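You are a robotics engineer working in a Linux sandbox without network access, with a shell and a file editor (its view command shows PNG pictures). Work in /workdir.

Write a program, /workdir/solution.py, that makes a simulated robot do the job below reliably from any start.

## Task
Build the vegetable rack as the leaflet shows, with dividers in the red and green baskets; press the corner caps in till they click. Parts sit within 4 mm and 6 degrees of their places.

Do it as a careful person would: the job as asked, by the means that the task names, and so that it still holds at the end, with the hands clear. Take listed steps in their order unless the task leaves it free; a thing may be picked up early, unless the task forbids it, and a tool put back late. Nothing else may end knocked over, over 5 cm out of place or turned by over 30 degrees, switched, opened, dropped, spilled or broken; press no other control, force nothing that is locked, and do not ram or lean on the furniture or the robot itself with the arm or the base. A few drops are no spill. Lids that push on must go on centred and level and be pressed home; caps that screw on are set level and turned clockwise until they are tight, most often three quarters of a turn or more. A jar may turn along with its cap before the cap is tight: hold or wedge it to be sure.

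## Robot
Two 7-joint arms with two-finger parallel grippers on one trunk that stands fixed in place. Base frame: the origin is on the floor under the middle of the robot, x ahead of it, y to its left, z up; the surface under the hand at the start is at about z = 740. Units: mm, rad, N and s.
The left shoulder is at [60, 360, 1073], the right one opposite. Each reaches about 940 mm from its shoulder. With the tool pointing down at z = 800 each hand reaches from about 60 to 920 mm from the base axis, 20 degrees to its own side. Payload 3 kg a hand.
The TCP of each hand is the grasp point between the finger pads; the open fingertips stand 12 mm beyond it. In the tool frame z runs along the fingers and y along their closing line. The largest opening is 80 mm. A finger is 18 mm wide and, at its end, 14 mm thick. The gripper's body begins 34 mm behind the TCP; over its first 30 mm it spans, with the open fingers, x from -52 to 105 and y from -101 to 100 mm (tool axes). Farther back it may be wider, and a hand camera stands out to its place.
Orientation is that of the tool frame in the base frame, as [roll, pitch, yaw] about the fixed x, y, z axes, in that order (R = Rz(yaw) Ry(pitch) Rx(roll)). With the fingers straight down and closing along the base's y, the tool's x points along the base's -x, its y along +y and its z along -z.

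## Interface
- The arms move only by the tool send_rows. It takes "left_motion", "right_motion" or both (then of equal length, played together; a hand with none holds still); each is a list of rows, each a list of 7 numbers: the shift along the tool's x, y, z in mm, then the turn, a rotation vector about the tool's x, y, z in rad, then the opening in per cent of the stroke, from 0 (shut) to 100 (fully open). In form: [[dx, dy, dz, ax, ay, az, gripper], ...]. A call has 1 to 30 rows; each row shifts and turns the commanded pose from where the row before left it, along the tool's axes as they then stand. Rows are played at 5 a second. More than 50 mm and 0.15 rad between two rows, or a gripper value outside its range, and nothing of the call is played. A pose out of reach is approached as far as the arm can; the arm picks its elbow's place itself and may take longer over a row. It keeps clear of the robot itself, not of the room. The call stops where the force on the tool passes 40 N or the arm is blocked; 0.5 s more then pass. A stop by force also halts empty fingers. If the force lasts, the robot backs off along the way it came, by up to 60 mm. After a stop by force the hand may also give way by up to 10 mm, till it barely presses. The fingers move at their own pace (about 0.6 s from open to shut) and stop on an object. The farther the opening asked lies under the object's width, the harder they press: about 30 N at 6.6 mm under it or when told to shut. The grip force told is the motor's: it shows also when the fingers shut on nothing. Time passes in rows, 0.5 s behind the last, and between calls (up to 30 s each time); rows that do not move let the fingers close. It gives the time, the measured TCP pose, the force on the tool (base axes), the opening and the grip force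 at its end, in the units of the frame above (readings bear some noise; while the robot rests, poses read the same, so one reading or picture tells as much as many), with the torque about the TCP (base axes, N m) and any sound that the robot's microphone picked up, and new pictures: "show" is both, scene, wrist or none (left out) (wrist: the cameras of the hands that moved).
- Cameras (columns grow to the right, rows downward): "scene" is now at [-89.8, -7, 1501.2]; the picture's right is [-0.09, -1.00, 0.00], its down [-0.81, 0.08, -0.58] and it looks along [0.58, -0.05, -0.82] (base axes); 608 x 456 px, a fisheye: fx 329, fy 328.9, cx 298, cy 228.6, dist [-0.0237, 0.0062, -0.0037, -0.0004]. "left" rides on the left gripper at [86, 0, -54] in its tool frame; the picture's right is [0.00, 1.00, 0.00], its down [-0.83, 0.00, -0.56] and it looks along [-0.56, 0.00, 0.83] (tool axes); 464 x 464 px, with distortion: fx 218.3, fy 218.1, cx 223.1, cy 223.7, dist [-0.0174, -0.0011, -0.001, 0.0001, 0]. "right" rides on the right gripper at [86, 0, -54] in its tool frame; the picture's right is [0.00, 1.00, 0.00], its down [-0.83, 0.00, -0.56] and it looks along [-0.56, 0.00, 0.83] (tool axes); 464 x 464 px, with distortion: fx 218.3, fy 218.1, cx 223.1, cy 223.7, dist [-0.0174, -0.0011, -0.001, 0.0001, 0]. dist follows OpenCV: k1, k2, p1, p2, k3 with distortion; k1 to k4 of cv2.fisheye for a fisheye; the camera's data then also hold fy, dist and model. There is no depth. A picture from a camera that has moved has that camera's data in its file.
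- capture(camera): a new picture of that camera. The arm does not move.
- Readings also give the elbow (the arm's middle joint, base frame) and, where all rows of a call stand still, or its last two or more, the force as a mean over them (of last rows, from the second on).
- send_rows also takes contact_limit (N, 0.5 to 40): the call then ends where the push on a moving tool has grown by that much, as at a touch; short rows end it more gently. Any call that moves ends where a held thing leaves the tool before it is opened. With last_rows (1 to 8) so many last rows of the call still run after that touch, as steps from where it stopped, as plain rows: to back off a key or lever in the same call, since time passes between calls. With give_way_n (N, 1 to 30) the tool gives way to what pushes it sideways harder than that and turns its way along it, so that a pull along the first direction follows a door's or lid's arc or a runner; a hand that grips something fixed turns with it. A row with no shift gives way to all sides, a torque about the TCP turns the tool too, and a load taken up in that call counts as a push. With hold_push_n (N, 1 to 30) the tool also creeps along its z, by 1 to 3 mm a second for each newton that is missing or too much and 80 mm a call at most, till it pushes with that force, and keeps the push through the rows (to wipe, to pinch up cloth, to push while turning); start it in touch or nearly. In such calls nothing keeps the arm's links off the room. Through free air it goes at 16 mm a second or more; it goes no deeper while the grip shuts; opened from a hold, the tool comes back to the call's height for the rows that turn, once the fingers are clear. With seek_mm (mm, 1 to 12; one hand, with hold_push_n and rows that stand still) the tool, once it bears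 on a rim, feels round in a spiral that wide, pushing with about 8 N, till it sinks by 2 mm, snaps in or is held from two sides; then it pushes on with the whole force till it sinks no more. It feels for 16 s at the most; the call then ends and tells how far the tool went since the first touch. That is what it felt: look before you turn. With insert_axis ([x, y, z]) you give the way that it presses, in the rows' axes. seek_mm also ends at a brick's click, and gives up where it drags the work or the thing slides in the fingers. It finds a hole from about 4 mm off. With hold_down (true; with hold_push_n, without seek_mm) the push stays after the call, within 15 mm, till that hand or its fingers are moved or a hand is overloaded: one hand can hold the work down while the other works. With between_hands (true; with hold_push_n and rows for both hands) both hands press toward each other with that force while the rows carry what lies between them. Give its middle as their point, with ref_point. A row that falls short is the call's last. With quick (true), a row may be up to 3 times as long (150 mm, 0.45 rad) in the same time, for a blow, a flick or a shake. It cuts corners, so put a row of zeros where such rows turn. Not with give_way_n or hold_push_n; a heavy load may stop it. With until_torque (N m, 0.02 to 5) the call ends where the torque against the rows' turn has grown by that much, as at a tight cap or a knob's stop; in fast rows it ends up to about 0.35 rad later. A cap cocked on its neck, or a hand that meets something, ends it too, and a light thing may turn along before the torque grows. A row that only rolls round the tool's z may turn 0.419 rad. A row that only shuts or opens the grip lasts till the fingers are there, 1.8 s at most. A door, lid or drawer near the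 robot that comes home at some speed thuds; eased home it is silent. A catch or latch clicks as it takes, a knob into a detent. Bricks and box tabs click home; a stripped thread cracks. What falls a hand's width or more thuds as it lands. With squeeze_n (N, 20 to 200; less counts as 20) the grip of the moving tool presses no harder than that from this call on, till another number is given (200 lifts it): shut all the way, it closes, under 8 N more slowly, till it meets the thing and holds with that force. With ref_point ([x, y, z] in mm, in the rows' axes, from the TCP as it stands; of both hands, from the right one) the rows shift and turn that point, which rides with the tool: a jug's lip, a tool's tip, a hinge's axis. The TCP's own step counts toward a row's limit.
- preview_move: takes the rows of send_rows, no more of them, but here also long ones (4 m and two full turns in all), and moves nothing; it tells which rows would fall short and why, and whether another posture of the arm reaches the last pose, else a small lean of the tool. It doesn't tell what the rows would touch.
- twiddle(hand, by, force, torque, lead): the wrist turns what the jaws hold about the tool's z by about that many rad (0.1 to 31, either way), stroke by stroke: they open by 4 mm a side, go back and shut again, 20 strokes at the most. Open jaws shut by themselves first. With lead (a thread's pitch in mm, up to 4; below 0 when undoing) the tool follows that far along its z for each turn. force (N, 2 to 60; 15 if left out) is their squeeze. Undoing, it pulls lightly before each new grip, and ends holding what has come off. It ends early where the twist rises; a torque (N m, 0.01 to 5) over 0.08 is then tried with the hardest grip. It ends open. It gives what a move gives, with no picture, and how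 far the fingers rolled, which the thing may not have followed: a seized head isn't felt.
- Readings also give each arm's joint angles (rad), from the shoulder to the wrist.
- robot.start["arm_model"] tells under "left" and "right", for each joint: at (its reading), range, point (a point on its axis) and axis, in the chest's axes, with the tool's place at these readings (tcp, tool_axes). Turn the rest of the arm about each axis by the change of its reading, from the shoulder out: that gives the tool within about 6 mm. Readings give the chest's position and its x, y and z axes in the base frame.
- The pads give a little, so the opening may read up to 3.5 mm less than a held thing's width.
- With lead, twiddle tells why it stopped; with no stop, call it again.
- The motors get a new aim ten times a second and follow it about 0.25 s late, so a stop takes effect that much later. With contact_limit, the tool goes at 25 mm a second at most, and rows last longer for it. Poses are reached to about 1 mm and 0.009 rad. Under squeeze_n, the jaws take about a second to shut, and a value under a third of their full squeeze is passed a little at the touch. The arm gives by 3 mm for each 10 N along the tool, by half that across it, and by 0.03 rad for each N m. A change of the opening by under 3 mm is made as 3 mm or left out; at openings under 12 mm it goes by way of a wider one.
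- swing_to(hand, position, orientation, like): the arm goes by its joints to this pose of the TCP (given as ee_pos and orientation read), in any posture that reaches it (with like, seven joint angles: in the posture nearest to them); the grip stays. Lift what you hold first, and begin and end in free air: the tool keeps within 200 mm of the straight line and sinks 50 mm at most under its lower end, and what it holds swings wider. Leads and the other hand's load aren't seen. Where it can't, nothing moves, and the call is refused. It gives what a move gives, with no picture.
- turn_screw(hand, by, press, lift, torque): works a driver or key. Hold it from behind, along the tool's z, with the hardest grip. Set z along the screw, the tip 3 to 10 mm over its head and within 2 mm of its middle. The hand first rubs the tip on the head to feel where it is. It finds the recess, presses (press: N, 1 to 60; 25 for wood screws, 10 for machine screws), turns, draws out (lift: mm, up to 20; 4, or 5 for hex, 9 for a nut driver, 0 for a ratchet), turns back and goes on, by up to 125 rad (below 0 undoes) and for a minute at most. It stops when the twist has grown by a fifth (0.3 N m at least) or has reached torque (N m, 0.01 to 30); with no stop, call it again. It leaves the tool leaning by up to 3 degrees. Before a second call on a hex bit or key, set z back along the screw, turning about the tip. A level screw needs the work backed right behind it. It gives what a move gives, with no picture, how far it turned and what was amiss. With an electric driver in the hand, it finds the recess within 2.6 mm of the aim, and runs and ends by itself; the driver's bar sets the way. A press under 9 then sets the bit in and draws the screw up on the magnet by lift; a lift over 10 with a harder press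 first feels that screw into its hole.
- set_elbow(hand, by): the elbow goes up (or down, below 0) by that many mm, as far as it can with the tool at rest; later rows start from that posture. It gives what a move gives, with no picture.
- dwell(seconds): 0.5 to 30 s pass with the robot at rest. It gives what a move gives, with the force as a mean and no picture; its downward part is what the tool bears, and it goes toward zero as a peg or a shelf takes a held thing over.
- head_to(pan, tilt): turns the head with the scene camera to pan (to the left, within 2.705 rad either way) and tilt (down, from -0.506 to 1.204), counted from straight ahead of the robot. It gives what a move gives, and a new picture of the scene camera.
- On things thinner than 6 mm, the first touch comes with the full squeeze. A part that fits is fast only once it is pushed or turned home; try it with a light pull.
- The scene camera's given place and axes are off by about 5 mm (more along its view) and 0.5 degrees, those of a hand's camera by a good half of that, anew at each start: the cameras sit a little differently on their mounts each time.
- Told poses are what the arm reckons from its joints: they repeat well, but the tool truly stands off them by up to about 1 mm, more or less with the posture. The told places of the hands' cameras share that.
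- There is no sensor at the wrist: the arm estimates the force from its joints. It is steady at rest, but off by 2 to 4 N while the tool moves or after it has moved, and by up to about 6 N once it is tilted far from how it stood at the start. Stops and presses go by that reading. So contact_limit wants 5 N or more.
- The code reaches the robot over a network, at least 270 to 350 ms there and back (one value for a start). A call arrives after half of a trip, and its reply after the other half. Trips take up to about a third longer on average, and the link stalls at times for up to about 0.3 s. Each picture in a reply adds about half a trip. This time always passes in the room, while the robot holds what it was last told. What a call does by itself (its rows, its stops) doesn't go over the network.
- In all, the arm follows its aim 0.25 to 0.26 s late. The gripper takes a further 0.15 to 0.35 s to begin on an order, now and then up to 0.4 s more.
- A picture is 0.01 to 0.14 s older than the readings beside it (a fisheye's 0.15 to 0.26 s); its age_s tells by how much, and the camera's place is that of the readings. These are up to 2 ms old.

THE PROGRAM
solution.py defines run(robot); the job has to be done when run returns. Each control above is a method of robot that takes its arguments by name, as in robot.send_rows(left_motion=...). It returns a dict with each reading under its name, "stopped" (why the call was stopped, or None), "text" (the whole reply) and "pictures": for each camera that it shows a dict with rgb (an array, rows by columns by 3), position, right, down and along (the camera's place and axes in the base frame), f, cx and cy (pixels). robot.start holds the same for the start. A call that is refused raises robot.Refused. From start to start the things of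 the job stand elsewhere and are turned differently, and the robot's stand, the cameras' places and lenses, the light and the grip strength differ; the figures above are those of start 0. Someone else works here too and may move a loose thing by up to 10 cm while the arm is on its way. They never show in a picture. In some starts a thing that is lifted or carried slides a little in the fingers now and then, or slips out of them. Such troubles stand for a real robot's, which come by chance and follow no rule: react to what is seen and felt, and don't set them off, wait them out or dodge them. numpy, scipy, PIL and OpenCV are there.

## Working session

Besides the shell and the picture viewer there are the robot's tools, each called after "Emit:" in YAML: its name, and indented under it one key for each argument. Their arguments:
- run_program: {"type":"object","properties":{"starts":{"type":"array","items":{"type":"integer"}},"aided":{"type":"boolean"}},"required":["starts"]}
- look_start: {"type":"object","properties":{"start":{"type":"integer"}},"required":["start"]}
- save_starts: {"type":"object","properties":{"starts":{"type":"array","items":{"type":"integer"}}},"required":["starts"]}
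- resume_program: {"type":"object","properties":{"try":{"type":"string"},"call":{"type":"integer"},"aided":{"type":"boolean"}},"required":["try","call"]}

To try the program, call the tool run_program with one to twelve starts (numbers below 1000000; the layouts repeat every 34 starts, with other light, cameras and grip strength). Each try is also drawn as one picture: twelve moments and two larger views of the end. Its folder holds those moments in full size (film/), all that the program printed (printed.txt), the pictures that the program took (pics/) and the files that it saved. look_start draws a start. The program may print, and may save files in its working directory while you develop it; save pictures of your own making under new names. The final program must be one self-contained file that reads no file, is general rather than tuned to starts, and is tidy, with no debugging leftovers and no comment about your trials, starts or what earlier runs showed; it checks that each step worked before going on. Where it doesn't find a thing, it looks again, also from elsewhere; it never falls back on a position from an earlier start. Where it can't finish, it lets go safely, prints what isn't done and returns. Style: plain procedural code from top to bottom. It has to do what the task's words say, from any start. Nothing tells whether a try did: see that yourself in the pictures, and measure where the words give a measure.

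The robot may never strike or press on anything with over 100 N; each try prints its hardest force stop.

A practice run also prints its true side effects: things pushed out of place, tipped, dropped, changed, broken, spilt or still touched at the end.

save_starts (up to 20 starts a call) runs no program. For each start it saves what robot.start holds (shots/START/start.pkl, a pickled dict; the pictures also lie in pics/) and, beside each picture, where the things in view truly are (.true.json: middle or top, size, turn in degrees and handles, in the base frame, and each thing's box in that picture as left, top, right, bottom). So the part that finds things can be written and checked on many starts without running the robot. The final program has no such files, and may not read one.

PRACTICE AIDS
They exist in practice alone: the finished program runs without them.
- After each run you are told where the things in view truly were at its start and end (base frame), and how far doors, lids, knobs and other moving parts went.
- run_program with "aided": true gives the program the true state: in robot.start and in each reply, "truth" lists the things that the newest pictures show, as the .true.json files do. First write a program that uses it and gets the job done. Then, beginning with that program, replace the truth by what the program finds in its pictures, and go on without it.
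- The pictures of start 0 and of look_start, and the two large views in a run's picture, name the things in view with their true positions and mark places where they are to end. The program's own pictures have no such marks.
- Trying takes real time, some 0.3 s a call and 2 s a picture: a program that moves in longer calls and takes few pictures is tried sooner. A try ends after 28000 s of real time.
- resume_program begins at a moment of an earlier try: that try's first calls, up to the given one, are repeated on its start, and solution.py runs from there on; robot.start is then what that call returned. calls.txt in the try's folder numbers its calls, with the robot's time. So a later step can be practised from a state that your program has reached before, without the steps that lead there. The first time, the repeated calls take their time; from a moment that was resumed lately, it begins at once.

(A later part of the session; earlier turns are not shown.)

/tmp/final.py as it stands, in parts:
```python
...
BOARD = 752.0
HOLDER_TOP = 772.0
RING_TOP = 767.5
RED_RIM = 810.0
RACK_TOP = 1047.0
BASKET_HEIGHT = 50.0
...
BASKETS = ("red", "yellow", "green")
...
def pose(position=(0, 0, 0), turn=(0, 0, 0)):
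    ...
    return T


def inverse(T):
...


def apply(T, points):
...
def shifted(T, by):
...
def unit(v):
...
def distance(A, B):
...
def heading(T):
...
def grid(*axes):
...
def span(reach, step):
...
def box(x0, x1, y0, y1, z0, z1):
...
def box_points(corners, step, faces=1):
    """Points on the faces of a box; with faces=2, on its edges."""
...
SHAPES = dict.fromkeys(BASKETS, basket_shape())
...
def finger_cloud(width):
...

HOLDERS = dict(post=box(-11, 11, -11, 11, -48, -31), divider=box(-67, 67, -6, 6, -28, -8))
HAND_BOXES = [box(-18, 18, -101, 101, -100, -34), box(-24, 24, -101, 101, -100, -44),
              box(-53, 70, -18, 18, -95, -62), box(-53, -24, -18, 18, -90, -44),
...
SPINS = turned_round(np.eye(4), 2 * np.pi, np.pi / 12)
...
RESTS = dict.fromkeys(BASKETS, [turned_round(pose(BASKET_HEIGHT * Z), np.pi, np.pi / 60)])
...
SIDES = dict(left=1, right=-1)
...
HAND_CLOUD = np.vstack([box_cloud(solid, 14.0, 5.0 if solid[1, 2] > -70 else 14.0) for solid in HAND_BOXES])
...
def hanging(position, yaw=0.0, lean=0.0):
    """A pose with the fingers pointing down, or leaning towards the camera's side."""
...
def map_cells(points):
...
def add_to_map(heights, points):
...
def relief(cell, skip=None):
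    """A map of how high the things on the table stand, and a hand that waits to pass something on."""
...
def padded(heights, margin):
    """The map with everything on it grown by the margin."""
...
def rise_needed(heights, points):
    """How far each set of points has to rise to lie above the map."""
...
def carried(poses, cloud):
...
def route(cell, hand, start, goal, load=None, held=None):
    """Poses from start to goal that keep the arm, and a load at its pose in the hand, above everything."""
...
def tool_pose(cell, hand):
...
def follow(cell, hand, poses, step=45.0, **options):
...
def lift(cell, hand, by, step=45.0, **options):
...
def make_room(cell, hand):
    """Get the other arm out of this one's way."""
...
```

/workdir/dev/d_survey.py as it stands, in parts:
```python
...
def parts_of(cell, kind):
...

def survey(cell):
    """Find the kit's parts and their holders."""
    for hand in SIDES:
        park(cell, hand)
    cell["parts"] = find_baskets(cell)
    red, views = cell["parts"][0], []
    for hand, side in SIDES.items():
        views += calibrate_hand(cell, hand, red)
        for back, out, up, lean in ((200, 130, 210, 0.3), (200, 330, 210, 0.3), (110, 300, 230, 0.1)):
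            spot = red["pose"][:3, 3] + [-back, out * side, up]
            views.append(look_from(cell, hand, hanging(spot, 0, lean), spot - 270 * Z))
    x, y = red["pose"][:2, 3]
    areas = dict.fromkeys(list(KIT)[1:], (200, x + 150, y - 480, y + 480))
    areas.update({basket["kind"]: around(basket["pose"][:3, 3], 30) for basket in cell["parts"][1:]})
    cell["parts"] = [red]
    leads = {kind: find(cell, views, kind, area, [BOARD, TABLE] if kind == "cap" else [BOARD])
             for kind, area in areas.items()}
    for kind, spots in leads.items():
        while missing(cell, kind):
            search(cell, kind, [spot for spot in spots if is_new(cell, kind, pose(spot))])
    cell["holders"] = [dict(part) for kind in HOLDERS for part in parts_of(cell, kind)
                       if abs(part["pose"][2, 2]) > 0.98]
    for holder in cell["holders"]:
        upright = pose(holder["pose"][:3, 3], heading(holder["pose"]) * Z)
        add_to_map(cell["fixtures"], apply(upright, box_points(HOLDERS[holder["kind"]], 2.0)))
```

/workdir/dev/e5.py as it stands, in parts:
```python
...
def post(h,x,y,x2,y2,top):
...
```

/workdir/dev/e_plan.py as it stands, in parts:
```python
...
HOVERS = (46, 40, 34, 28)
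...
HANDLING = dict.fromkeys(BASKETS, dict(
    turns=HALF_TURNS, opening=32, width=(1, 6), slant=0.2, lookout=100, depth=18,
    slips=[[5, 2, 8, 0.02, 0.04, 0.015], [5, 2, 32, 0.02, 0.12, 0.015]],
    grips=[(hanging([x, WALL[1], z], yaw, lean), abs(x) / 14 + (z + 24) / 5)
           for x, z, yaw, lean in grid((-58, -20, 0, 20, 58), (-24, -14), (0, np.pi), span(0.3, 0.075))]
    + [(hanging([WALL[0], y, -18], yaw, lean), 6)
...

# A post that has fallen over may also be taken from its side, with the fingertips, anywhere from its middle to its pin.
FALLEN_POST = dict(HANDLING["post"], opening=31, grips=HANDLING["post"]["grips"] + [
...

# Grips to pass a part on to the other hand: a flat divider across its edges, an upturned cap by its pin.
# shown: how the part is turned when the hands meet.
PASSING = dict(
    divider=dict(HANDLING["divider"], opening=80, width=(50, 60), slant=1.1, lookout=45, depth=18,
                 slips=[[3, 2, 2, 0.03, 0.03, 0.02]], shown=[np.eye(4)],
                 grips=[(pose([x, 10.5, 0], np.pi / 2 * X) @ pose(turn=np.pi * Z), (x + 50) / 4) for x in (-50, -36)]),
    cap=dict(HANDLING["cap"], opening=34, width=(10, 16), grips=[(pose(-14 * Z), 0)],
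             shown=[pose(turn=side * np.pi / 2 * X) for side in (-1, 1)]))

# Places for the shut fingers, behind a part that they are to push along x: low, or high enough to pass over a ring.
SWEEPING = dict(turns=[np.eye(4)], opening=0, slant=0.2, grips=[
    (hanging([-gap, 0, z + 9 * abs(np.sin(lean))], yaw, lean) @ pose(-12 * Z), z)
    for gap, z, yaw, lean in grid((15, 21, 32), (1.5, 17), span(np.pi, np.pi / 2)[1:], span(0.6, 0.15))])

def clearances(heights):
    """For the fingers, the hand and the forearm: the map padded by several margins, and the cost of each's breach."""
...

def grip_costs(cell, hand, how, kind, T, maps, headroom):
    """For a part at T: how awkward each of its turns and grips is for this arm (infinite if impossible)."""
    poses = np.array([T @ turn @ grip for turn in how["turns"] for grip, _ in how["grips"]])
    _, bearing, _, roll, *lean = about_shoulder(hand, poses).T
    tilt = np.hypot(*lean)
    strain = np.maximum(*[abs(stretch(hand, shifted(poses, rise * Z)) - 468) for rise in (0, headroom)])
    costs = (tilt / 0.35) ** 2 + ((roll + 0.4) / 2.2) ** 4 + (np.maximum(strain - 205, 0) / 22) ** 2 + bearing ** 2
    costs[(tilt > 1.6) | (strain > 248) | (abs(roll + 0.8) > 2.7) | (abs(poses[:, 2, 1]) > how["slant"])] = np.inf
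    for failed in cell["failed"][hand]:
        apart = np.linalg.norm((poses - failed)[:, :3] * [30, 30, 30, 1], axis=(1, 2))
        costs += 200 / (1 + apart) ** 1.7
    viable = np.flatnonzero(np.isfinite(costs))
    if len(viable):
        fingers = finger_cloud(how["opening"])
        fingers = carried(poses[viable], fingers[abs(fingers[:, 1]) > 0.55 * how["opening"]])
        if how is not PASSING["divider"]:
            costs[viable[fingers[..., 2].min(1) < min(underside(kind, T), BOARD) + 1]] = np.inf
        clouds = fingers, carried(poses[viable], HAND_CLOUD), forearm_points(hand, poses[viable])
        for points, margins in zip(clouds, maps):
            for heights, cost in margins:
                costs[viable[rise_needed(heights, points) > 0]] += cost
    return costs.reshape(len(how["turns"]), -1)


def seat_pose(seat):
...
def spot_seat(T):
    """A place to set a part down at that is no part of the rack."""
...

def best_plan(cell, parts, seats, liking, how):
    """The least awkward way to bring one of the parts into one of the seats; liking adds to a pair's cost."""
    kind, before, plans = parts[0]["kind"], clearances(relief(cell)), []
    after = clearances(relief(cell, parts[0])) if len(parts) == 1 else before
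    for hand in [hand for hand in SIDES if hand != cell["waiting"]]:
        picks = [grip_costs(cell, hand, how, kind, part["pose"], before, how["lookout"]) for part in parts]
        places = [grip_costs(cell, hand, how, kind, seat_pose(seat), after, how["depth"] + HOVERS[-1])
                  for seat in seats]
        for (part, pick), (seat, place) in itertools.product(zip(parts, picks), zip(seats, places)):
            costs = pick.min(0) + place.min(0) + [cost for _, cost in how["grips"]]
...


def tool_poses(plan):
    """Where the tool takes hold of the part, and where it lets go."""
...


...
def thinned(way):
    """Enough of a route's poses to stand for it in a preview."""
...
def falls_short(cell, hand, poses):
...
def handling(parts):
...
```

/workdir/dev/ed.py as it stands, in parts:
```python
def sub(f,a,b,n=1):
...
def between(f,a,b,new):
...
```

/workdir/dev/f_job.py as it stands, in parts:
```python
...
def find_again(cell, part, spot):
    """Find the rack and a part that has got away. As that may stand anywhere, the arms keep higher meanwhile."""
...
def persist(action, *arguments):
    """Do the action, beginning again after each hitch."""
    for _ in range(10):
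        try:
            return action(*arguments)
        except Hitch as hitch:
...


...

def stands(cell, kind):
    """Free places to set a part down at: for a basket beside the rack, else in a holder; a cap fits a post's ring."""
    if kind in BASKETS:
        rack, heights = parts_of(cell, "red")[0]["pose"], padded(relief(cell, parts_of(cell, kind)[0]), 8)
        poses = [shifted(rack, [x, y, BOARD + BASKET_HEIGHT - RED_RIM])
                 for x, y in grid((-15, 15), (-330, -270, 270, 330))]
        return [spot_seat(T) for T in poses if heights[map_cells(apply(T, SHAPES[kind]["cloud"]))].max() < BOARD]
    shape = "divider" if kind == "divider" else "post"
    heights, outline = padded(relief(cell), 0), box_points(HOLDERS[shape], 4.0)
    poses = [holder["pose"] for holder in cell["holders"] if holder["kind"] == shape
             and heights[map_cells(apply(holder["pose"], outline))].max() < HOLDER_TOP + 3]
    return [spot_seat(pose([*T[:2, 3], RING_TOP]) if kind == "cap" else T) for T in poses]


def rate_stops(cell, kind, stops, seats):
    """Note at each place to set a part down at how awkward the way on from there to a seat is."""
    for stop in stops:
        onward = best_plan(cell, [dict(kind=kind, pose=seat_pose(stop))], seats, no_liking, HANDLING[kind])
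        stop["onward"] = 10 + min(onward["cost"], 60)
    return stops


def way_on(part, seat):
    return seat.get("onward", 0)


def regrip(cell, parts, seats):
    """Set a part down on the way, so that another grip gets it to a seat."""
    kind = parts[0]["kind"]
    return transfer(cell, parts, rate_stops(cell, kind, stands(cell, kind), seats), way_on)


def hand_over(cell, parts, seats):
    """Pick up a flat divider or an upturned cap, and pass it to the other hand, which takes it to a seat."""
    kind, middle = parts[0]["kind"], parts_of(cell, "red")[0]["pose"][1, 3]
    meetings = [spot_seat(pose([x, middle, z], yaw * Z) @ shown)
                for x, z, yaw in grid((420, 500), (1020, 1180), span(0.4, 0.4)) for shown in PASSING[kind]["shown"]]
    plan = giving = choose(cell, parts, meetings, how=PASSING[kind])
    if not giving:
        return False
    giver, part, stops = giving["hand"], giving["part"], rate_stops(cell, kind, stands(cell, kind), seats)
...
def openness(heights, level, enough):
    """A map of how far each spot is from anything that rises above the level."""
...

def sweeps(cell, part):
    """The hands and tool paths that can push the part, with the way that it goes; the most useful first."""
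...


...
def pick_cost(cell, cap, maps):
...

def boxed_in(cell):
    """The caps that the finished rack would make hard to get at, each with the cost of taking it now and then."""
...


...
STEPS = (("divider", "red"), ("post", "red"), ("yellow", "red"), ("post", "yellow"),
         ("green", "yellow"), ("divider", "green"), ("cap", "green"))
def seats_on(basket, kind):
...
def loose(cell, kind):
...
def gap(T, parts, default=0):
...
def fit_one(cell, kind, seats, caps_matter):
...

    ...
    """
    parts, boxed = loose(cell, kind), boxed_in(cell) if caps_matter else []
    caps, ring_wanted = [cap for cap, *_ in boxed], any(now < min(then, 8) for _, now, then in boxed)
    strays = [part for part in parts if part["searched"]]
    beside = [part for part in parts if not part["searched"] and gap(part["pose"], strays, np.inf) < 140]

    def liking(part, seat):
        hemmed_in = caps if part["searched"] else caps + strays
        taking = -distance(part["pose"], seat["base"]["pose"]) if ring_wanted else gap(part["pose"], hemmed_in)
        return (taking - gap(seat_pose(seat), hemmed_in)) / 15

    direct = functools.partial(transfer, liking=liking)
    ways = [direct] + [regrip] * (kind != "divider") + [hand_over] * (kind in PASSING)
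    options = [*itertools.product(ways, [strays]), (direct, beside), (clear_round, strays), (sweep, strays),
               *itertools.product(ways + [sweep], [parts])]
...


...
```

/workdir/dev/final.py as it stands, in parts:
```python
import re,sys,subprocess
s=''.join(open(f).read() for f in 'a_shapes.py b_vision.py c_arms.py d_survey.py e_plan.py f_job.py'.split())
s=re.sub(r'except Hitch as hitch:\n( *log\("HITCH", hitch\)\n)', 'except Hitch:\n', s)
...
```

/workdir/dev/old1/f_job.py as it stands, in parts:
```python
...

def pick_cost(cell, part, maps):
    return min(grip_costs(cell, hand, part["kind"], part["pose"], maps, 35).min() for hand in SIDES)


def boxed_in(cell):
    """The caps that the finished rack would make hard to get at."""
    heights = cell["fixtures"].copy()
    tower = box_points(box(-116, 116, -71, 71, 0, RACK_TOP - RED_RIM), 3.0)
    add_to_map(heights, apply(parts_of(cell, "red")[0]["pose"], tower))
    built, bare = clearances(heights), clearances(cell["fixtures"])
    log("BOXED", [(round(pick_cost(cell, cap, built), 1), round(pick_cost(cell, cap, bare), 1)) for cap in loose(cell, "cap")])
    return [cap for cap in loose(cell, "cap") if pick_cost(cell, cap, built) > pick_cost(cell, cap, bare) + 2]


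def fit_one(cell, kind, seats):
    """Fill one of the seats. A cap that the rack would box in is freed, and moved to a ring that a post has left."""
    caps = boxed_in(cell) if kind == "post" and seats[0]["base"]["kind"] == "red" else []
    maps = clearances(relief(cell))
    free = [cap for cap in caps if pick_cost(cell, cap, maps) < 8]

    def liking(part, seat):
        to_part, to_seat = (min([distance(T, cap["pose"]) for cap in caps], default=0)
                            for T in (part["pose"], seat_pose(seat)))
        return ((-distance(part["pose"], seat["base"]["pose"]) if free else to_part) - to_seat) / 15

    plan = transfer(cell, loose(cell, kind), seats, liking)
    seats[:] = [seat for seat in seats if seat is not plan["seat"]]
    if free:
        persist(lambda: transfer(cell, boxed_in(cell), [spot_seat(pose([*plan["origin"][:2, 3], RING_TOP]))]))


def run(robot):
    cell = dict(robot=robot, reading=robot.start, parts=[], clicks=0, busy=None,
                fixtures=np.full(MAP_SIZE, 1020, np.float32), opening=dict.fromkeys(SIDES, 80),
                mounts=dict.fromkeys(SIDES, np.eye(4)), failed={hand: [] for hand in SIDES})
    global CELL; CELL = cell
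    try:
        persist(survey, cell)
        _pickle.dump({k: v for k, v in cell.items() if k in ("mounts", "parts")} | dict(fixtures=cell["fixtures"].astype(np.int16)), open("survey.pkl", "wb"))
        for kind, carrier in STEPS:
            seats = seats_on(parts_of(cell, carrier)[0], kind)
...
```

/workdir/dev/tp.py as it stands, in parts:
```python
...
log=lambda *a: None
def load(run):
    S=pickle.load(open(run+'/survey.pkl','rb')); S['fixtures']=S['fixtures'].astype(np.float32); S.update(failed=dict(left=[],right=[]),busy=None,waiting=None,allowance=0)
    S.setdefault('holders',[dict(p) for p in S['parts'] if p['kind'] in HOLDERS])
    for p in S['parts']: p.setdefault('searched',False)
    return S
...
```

View /workdir/v/a.png

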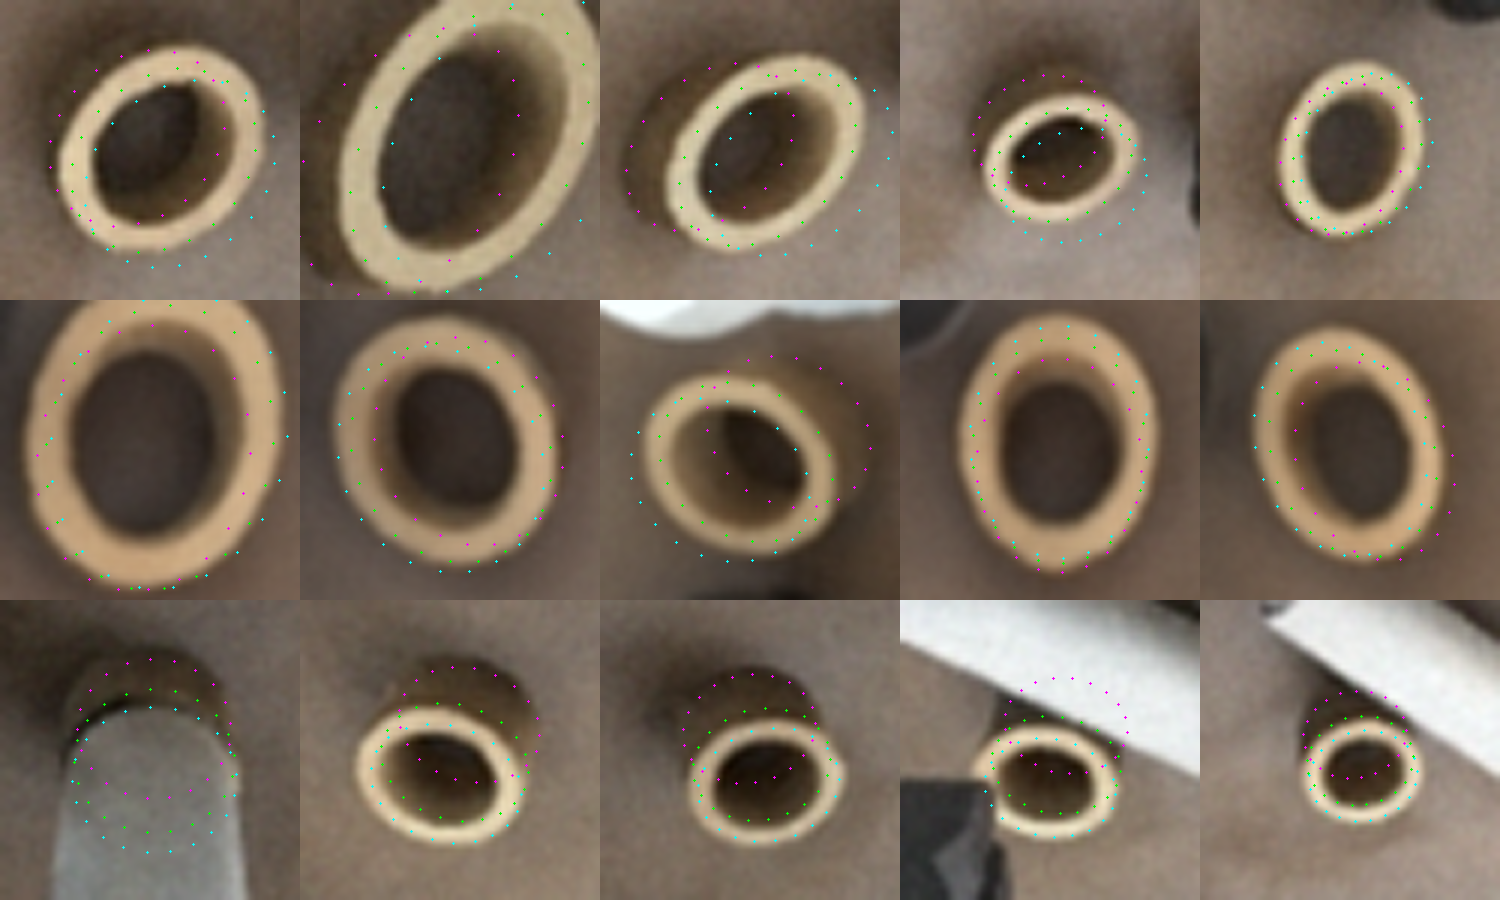

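```bash
cd /workdir/dev && mkdir -p old && cp [a-f]_*.py old/ && python3 - <<'E'
from ed import *
sub('a_shapes.py','RING_TOP = 767.5\n','RING_TOP = 767.5\nCAP_RING_OFFSET = 75.0\n')
sub('a_shapes.py','''HOLDERS = dict(post=box(-11, 11, -11, 11, -48, -31), divider=box(-67, 67, -6, 6, -28, -8))
''','''# The top of each kind's holder, in the frame of a part that stands in it.
DISC = np.array([point for point in grid(span(11, 1), span(11, 1), [0]) if np.linalg.norm(point) < 11.5])
HOLDERS = dict(post=DISC - 32.5 * Z, cap=DISC - 2 * Z, divider=box_points(box(-67, 67, -6, 6, -8, -8), 2.0))
''')
between('d_survey.py','''    cell["holders"] = [dict(part)''',None,'''    note_holders(cell)
''')
sub('d_survey.py','def survey(cell):','''def note_holders(cell):
    """Map the holders: one under each standing post and divider, and a cap's ring beyond each outer post."""
    middle = parts_of(cell, "red")[0]["pose"][1, 3]
    holders = [dict(part) for part in parts_of(cell, "post") + parts_of(cell, "divider")
               if abs(part["pose"][2, 2]) > 0.98]
    for x, y in [holder["pose"][:2, 3] for holder in holders if abs(holder["pose"][1, 3] - middle) > 180]:
        holders.append(dict(kind="cap", pose=pose([x, y + np.sign(y - middle) * CAP_RING_OFFSET, BOARD + 12])))
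    for holder in holders:
        holder["pose"] = pose(holder["pose"][:3, 3], heading(holder["pose"]) * Z)
        add_to_map(cell["fixtures"], apply(holder["pose"], HOLDERS[holder["kind"]]))
    cell["holders"] = holders


def survey(cell):''')
between('e_plan.py','# A post that has fallen over','# Grips to pass','''# A post that has fallen over may also be taken from its side, with the fingertips, anywhere along its length.
FALLEN_POST = dict(HANDLING["post"], opening=31, grips=HANDLING["post"]["grips"] + [
    (hanging(z * Z, 0, lean) @ pose(-short * Z), short + abs(z - 20) / 5 + 8 * (0.7 < lean < 1.3))
    for z, short, lean in grid((-26, -18, -9, 0, 9, 15, 20, 26, 40), (6, 8.5), span(1.5, 0.15))
    if abs(lean) > 0.5 and (48 - z) * np.cos(lean) < 27])

''')
sub('e_plan.py','''def grip_costs(cell, hand, how, kind, T, maps, headroom):
    """For a part at T: how awkward each of its turns and grips is for this arm (infinite if impossible)."""''',
'''def grip_costs(cell, hand, how, kind, T, maps, headroom, ruled_out=()):
    """For a part at T: how awkward each of its turns and grips is for this arm (infinite if impossible)."""''')
sub('e_plan.py','''    for failed in cell["failed"][hand]:
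''','''    costs[np.isin(np.arange(len(costs)) % len(how["grips"]), ruled_out)] = np.inf
    for failed in cell["failed"][hand]:
''')
between('e_plan.py','def best_plan(','def tool_poses(','''def all_plans(cell, parts, seats, liking, how):
    """For each hand, part and seat the least awkward way; liking adds to the cost of a part and a seat."""
    kind, before, plans = parts[0]["kind"], clearances(relief(cell)), []
    after = clearances(relief(cell, parts[0])) if len(parts) == 1 else before
    for hand in [hand for hand in SIDES if hand != cell["waiting"]]:
        picks = [grip_costs(cell, hand, how, kind, part["pose"], before, how["lookout"]) for part in parts]
        ruled_out = np.flatnonzero(np.isinf(picks).all(axis=(0, 1)))
        places = [grip_costs(cell, hand, how, kind, seat_pose(seat), after, how["depth"] + HOVERS[-1], ruled_out)
                  for seat in seats]
        for (part, pick), (seat, place) in itertools.product(zip(parts, picks), zip(seats, places)):
            costs = pick.min(0) + place.min(0) + [cost for _, cost in how["grips"]]
            costs += distance(part["pose"], seat_pose(seat)) / 150
            n = costs.argmin()
            taken, placed = how["turns"][pick[:, n].argmin()], how["turns"][place[:, n].argmin()]
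            grip = taken @ how["grips"][n][0]
            plans.append(dict(cost=costs[n] + 0.6 * (hand != cell["busy"]) + liking(part, seat), hand=hand, how=how,
                              part=part, seat=seat, grip=grip, held=inverse(grip), turn=placed @ inverse(taken)))
    return plans


def best_plan(*arguments):
    return min(all_plans(*arguments), key=lambda plan: plan["cost"])


''')
sub('e_plan.py','''grid((15, 21, 32), (1.5, 17), span''','''grid((15, 21, 32), (1.5, 7, 12, 17), span''')
sub('e_plan.py','''low, or high enough to pass over a ring.''','''low, or high enough to clear a ring.''')
between('f_job.py','def stands(','def hand_over(','''def stands(cell, kind):
    """Free places to stand a part at: for a basket beside the rack, else a holder; a cap also fits a post's ring."""
    if kind in BASKETS:
        rack, heights = parts_of(cell, "red")[0]["pose"], padded(relief(cell, parts_of(cell, kind)[0]), 8)
        poses = [shifted(rack, [x, y, BOARD + BASKET_HEIGHT - RED_RIM])
                 for x, y in grid((-15, 15), (-330, -270, 270, 330))]
        return [spot_seat(T) for T in poses if heights[map_cells(apply(T, SHAPES[kind]["cloud"]))].max() < BOARD]
    heights, poses = padded(relief(cell), 0), []
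    for holder in cell["holders"]:
        top = apply(holder["pose"], HOLDERS[holder["kind"]])
        if heights[map_cells(top)].max() < top[0, 2] + 3:
            if holder["kind"] == kind:
                poses.append(holder["pose"])
            elif (holder["kind"], kind) == ("post", "cap"):
                poses.append(pose([*holder["pose"][:2, 3], RING_TOP]))
    return [spot_seat(T) for T in poses]


def clearings(cell, kind):
    """Open places on the board to lay a post or a cap down at, turned various ways."""
    rack, heights, rests = parts_of(cell, "red")[0]["pose"], padded(relief(cell), 14), RESTS[kind][1]
    poses = [shifted(rest, [*(rack[:2, 3] + spot), BOARD])
             for spot in grid((-170, -85, 0), (-355, -250, 250, 355)) for rest in rests[::len(rests) // 4]]
    return [spot_seat(T) for T in poses if heights[map_cells(apply(T, SHAPES[kind]["cloud"]))].max() < BOARD]


def rate_stops(cell, kind, stops, seats):
    """Note at each place to set a part down at how awkward the way on from there to a seat is."""
    parts = [dict(kind=kind, pose=seat_pose(stop)) for stop in stops]
    plans = all_plans(cell, parts, seats, no_liking, HANDLING[kind]) if stops else []
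    for stop, part in zip(stops, parts):
        stop["onward"] = 10 + min(60, *(plan["cost"] for plan in plans if plan["part"] is part))
    return stops


def way_on(part, seat):
    return seat.get("onward", 0)


def regrip(cell, parts, seats):
    """Stand a part down on the way, so that another grip gets it to a seat."""
    kind = parts[0]["kind"]
    return transfer(cell, parts, rate_stops(cell, kind, stands(cell, kind), seats), way_on)


def lay_open(cell, parts, seats):
    """Lay a fallen part down in the open, where a better grip gets at it."""
    kind = parts[0]["kind"]
    stops = rate_stops(cell, kind, clearings(cell, kind), seats + stands(cell, kind))
    return transfer(cell, parts, [stop for stop in stops if stop["onward"] < 50], way_on)


''')
between('f_job.py','def sweeps(','def boxed_in(','''def pick_cost(cell, part, maps):
    how = handling([part])
    return min(grip_costs(cell, hand, how, part["kind"], part["pose"], maps, how["lookout"]).min() for hand in SIDES)


def pushes(cell, part):
    """The ways that the part is free to be pushed, each with how far, and a cost for where it ends."""
    rest, cloud = relief(cell, part), apply(part["pose"], SHAPES[part["kind"]]["cloud"])
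    floor, rack, maps = cloud[:, 2].min(), parts_of(cell, "red")[0]["pose"][:2, 3], clearances(rest)
    room = openness(rest, floor + 25, 130) + openness(rest, floor + 5, 45)
    for spin in SPINS:
        blocked = rise_needed(rest, cloud + np.arange(10, 90, 10)[:, None, None] * spin[:3, 0]) > 4
        length = 10 * np.append(blocked, True).argmax()
        if length >= 20:
            end = shifted(part["pose"], length * spin[:3, 0])
            overhang = np.maximum(abs(end[:2, 3] - rack + [75, 0]) - [135, 360], 0).sum()
            awkward = min(pick_cost(cell, dict(part, pose=end), maps), 30)
            yield spin, length, awkward + overhang / 2 - room[map_cells(end[:3, 3])] / 3


def sweeps(cell, part):
    """The hands and tool paths that can push the part, with the shift that it gets; the most useful first."""
    kind, middle, rest = part["kind"], part["pose"][:3, 3], relief(cell, part)
    cloud, maps, options = apply(part["pose"], SHAPES[kind]["cloud"]), clearances(relief(cell)), []
    for (spin, length, outcome), hand in itertools.product(pushes(cell, part), SIDES):
        way = spin[:3, 0]
        rear = shifted(spin, [*(middle + way * ((cloud - middle) @ way).min())[:2], cloud[:, 2].min()])
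        costs = grip_costs(cell, hand, SWEEPING, kind, rear, maps, 0)[0] + outcome
        options += [(cost + z, hand, length * way, rear @ grip) for cost, (grip, z) in zip(costs, SWEEPING["grips"])
                    if np.isfinite(cost) and z < 0.7 * np.ptp(cloud[:, 2])]
    fingers, body = padded(rest, 0), padded(np.maximum(rest, BOARD), 3)
    for _, hand, shift, start in sorted(options, key=lambda option: option[0]):
        path = np.array([shifted(start, share * (shift + 12 * unit(shift))) for share in np.linspace(0, 1, 8)])
        if max(rise_needed(fingers, carried(path, finger_cloud(0))).max(),
               rise_needed(body, carried(path, HAND_CLOUD)).max()) < 0:
            yield hand, path, shift


def sweep(cell, parts, seats):
    """Push a part that no grip gets at into the open, with the shut fingers."""
    for hand, path, shift in itertools.islice(sweeps(cell, parts[0]), 60):
        approach = route(cell, hand, tool_pose(cell, hand), shifted(path[0], 35 * Z))
        if falls_short(cell, hand, [*thinned(approach), path[0], path[-1]]):
            continue
        log("NOTE sweep", hand, shift, path[0][:3, 3], path[0][:3, 2])
        make_room(cell, hand)
        cell["opening"][hand] = 0
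        cell["failed"][hand].append(path[0])
        follow(cell, hand, approach[1:])
        with contextlib.suppress(Hitch):
            if not follow(cell, hand, [path[0]], 5.0, contact_limit=9):
                follow(cell, hand, [path[-1]], 5.0, contact_limit=9)
            lift(cell, hand, 50)
        find_again(cell, parts[0], parts[0]["pose"][:3, 3] + shift)
        return True
    return False


''')
sub('f_job.py','''    parts, boxed = loose(cell, kind), boxed_in(cell) if caps_matter else []
    caps, ring_wanted = [cap for cap, *_ in boxed], any(now < min(then, 8) for _, now, then in boxed)
''','''    parts, caps = loose(cell, kind), [cap for cap, *_ in boxed_in(cell)] if caps_matter else []
''')
sub('f_job.py','''        taking = -distance(part["pose"], seat["base"]["pose"]) if ring_wanted else gap(part["pose"], hemmed_in)
        return (taking - gap(seat_pose(seat), hemmed_in)) / 15
''','''        return (gap(part["pose"], hemmed_in) - gap(seat_pose(seat), hemmed_in)) / 15
''')
sub('f_job.py','''+ [hand_over] * (kind in PASSING)
''','''+ [lay_open] * (kind in ("post", "cap"))
    ways += [hand_over] * (kind in PASSING)
''')
sub('f_job.py','for _ in range(10):\n        try:\n            return action','for _ in range(14):\n        try:\n            return action')
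sub('tp.py',"    S.setdefault('holders',[dict(p) for p in S['parts'] if p['kind'] in HOLDERS])\n","    S['fixtures'][(S['fixtures']>760)&(S['fixtures']<774)]=0; note_holders(S)\n")
E
./b.sh; python3 final.py /tmp/final.py
cat > mc.py <<'E'
# offline: can a part that has fallen anywhere be got into its seat?
from tp import *
import tp,sys,time
kind=sys.argv[1]; runs=open('/tmp/runs17.txt').read().split()
trail=[]
def transfer(cell,parts,seats,liking=no_liking):
    if not(parts and seats): return False
    p=best_plan(cell,parts,seats,liking,handling(parts))
    if not np.isfinite(p['cost']): return False
    T=seat_pose(p['seat']); trail.append(('' if p['part'].get('searched') else 'o')+p['part']['kind'][0]+('seat' if p['seat']['base']['kind'] else 'stand' if abs(T[2,2])>.9 else 'lay')+'%.0f'%(p['cost']-liking(p['part'],p['seat'])))
    p['part']['pose']=T@p['turn'];p['part']['fitted']=p['seat']['filled']=p['seat']['base']['kind'] is not None
    return True
def sweep(cell,parts,seats):
    for hand,path,shift in itertools.islice(sweeps(cell,parts[0]),1):
        trail.append('sweep%.0f'%np.linalg.norm(shift)); parts[0]['pose']=shifted(parts[0]['pose'],shift); cell['failed'][hand].append(path[0]); return True
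    return False
def hand_over(cell,parts,seats):
    k=parts[0]['kind']; maps=clearances(relief(cell)); p=parts[0]
    c=min(grip_costs(cell,h,PASSING[k],k,p['pose'],maps,45).min() for h in SIDES)
    if not np.isfinite(c): return False
    trail.append('pass%.0f'%c); p['pose']=seat_pose(seats[0]); p['fitted']=seats[0]['filled']=True; return True
tp.transfer=transfer; tp.sweep=sweep; tp.hand_over=hand_over; tp.print=lambda *a:None
def case(seed):
    rng=np.random.default_rng(seed); run=runs[rng.integers(len(runs))]; cell=load(run); rack=parts_of(cell,'red')[0]['pose'][:3,3]
    step=rng.choice([i for i,s in enumerate(STEPS) if s[0]==kind]); n=rng.integers(len(seats_on(cell['parts'][0],kind)))
    for i,(k,carrier) in enumerate(STEPS[:step+1]):
        ps=sorted(loose(cell,k),key=lambda p:distance(p['pose'],pose(rack))+rng.uniform(0,40)); seats=seats_on(parts_of(cell,carrier)[0],k); rng.shuffle(seats)
        for p,s in list(zip(ps,seats))[:n if i==step else 9]: p['pose']=seat_pose(s); p['fitted']=s['filled']=True
    seats=[s for s in seats if not s['filled']]; part=ps[n]; H=padded(relief(cell,part),0); a=part['pose'][:2,3]; b=seat_pose(seats[0])[:2,3]
    for _ in range(3000):
        xy=a+(b-a)*rng.uniform(0,1)+rng.normal(size=2)*45; rests=RESTS[kind][rng.choice([1,1,2]) if kind=='cap' else 1]
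        T=shifted(rests[rng.integers(len(rests))],[*xy,BOARD])
        if abs(xy[1]-rack[1])>405 or not -245<xy[0]-rack[0]<75: continue
        if rise_needed(H,carried(T[None],SHAPES[kind]['cloud']))[0]<2.1: break
    part['pose']=T; part['searched']=True
    return run,cell,part,seats,step,n
if __name__=='__main__':
  for seed in [int(a) for a in sys.argv[2:]]:
    run,cell,part,seats,step,n=case(seed); T=part['pose']; rack=parts_of(cell,'red')[0]['pose'][:3,3]; trail.clear(); t=time.time()
    try:
        while not part['fitted']:
            persist(fit_one,cell,kind,seats,False); seats=[s for s in seats if not s['filled']]
            if not seats: break
        res='ok' if part['fitted'] else 'skipped'
    except Failure as e: res='FAIL'
    print(seed,res,'L%d'%(int(run.split('start')[1])%34),'step',step,n,(T[:2,3]-rack[:2]).round(),'%.0f'%np.degrees(np.arctan2(T[1,2],T[0,2])),*trail,'%.0fs'%(time.time()-t),flush=True)
E
(timeout 560 python3 mc.py post $(seq 0 2 80) > /tmp/mcA.txt 2>&1 &); timeout 560 python3 mc.py post $(seq 1 2 80) > /tmp/mcB.txt 2>&1; sort -n /tmp/mcA.txt /tmp/mcB.txt
```

```text
built
1476 33 def lay_open(cell, parts, seats):
1689 lines
0 ok L28 step 3 2 [-89. 150.] 72 pseat22 2s
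1 ok L16 step 3 3 [-114.  105.] 144 odstand7 pseat30 10s
2 ok L28 step 1 0 [ -57. -173.] 108 pseat29 1s
3 ok L27 step 1 0 [-124.  121.] 168 opseat7 opseat6 opseat6 odstand8 pseat36 23s
4 ok L24 step 3 3 [-13. 169.] 156 pseat27 1s
5 ok L22 step 3 0 [-99. 148.] 90 pseat56 1s
6 ok L15 step 3 2 [-86. 184.] 72 pseat21 2s
7 ok L32 step 3 2 [-160.  161.] 78 pseat23 1s
8 ok L24 step 1 0 [-146.  113.] 150 opseat6 opseat6 pseat31 12s
9 ok L14 step 3 3 [-167. -252.] 102 pseat25 2s
10 FAIL L26 step 3 1 [-90. 142.] 42 sweep40 opseat8 sweep80 sweep60 sweep30 sweep80 sweep80 sweep80 sweep80 sweep50 opseat8 201s
11 ok L4 step 1 3 [ -68. -171.] 60 sweep20 pstand58 pseat7 19s
12 ok L20 step 1 3 [  57. -157.] 144 pseat37 1s
13 ok L30 step 3 3 [-129. -256.] 174 pseat27 1s
14 ok L5 step 3 2 [-210. -243.] 12 pseat24 2s
15 ok L31 step 3 2 [-163. -140.] 60 sweep20 pseat34 12s
16 ok L18 step 3 3 [-113. -131.] 138 sweep80 pseat28 15s
17 FAIL L25 step 3 0 [ -92. -142.] 150 opseat7 sweep20 sweep20 opseat5 opseat7 115s
18 ok L30 step 1 0 [-118. -174.] 30 opseat7 opseat6 opseat6 odstand6 pseat50 24s
19 ok L20 step 1 1 [-96. 145.] 108 opseat7 opseat6 pstand60 pseat6 14s
20 skipped L30 step 1 1 [-124. -106.] 12 opseat6 opseat5 opseat6 24s
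21 ok L10 step 3 1 [-100.  159.] 138 opseat8 pseat43 8s
22 skipped L26 step 1 2 [-74. 130.] 24 opseat6 sweep40 opseat6 26s
23 FAIL L1 step 3 1 [-196.  -51.] 6 sweep70 opseat6 opseat5 53s
24 ok L13 step 1 3 [-237.  150.] 108 pstand37 pseat6 4s
25 skipped L17 step 1 3 [-203.   50.] 174 sweep80 opseat7 17s
26 ok L29 step 1 2 [-100. -132.] 84 opseat6 pseat69 5s
27 ok L0 step 3 0 [ 17. 178.] 12 sweep80 pseat22 28s
28 FAIL L22 step 3 0 [-117. -114.] 174 opseat7 opseat8 sweep20 opseat8 70s
29 ok L31 step 1 2 [-24. 223.] 168 pseat56 1s
30 ok L3 step 1 3 [ -76. -174.] 168 odstand8 pseat84 5s
31 FAIL L18 step 3 1 [-205. -117.] 36 opseat8 opseat6 32s
32 skipped L29 step 1 3 [ -89. -161.] 96 opseat5 4s
33 ok L29 step 1 1 [ -69. -132.] 168 opseat6 odstand5 pseat53 11s
34 skipped L2 step 1 0 [ -92. -131.] 138 opseat7 opseat6 sweep20 sweep20 opseat6 opseat6 72s
35 skipped L3 step 1 3 [-170. -208.] 60 opseat7 4s
36 skipped L13 step 1 1 [-146.  -47.] 0 opseat7 opseat7 opseat5 29s
37 ok L5 step 3 2 [-112.  136.] 42 sweep80 pseat24 15s
38 ok L8 step 1 1 [ -90. -162.] 90 pseat56 2s
40 ok L19 step 3 0 [-66. 201.] 174 pseat27 2s
42 FAIL L3 step 3 2 [-154. -167.] 138 opseat5 17s
44 skipped L22 step 1 3 [-159.  120.] 174 opseat7 5s
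46 ok L17 step 3 0 [-169. -140.] 108 pseat64 1s
48 skipped L4 step 1 1 [-95. 132.] 90 opseat7 opseat7 opseat8 22s
50 ok L26 step 3 2 [-214.  184.] 156 pseat27 1s
```

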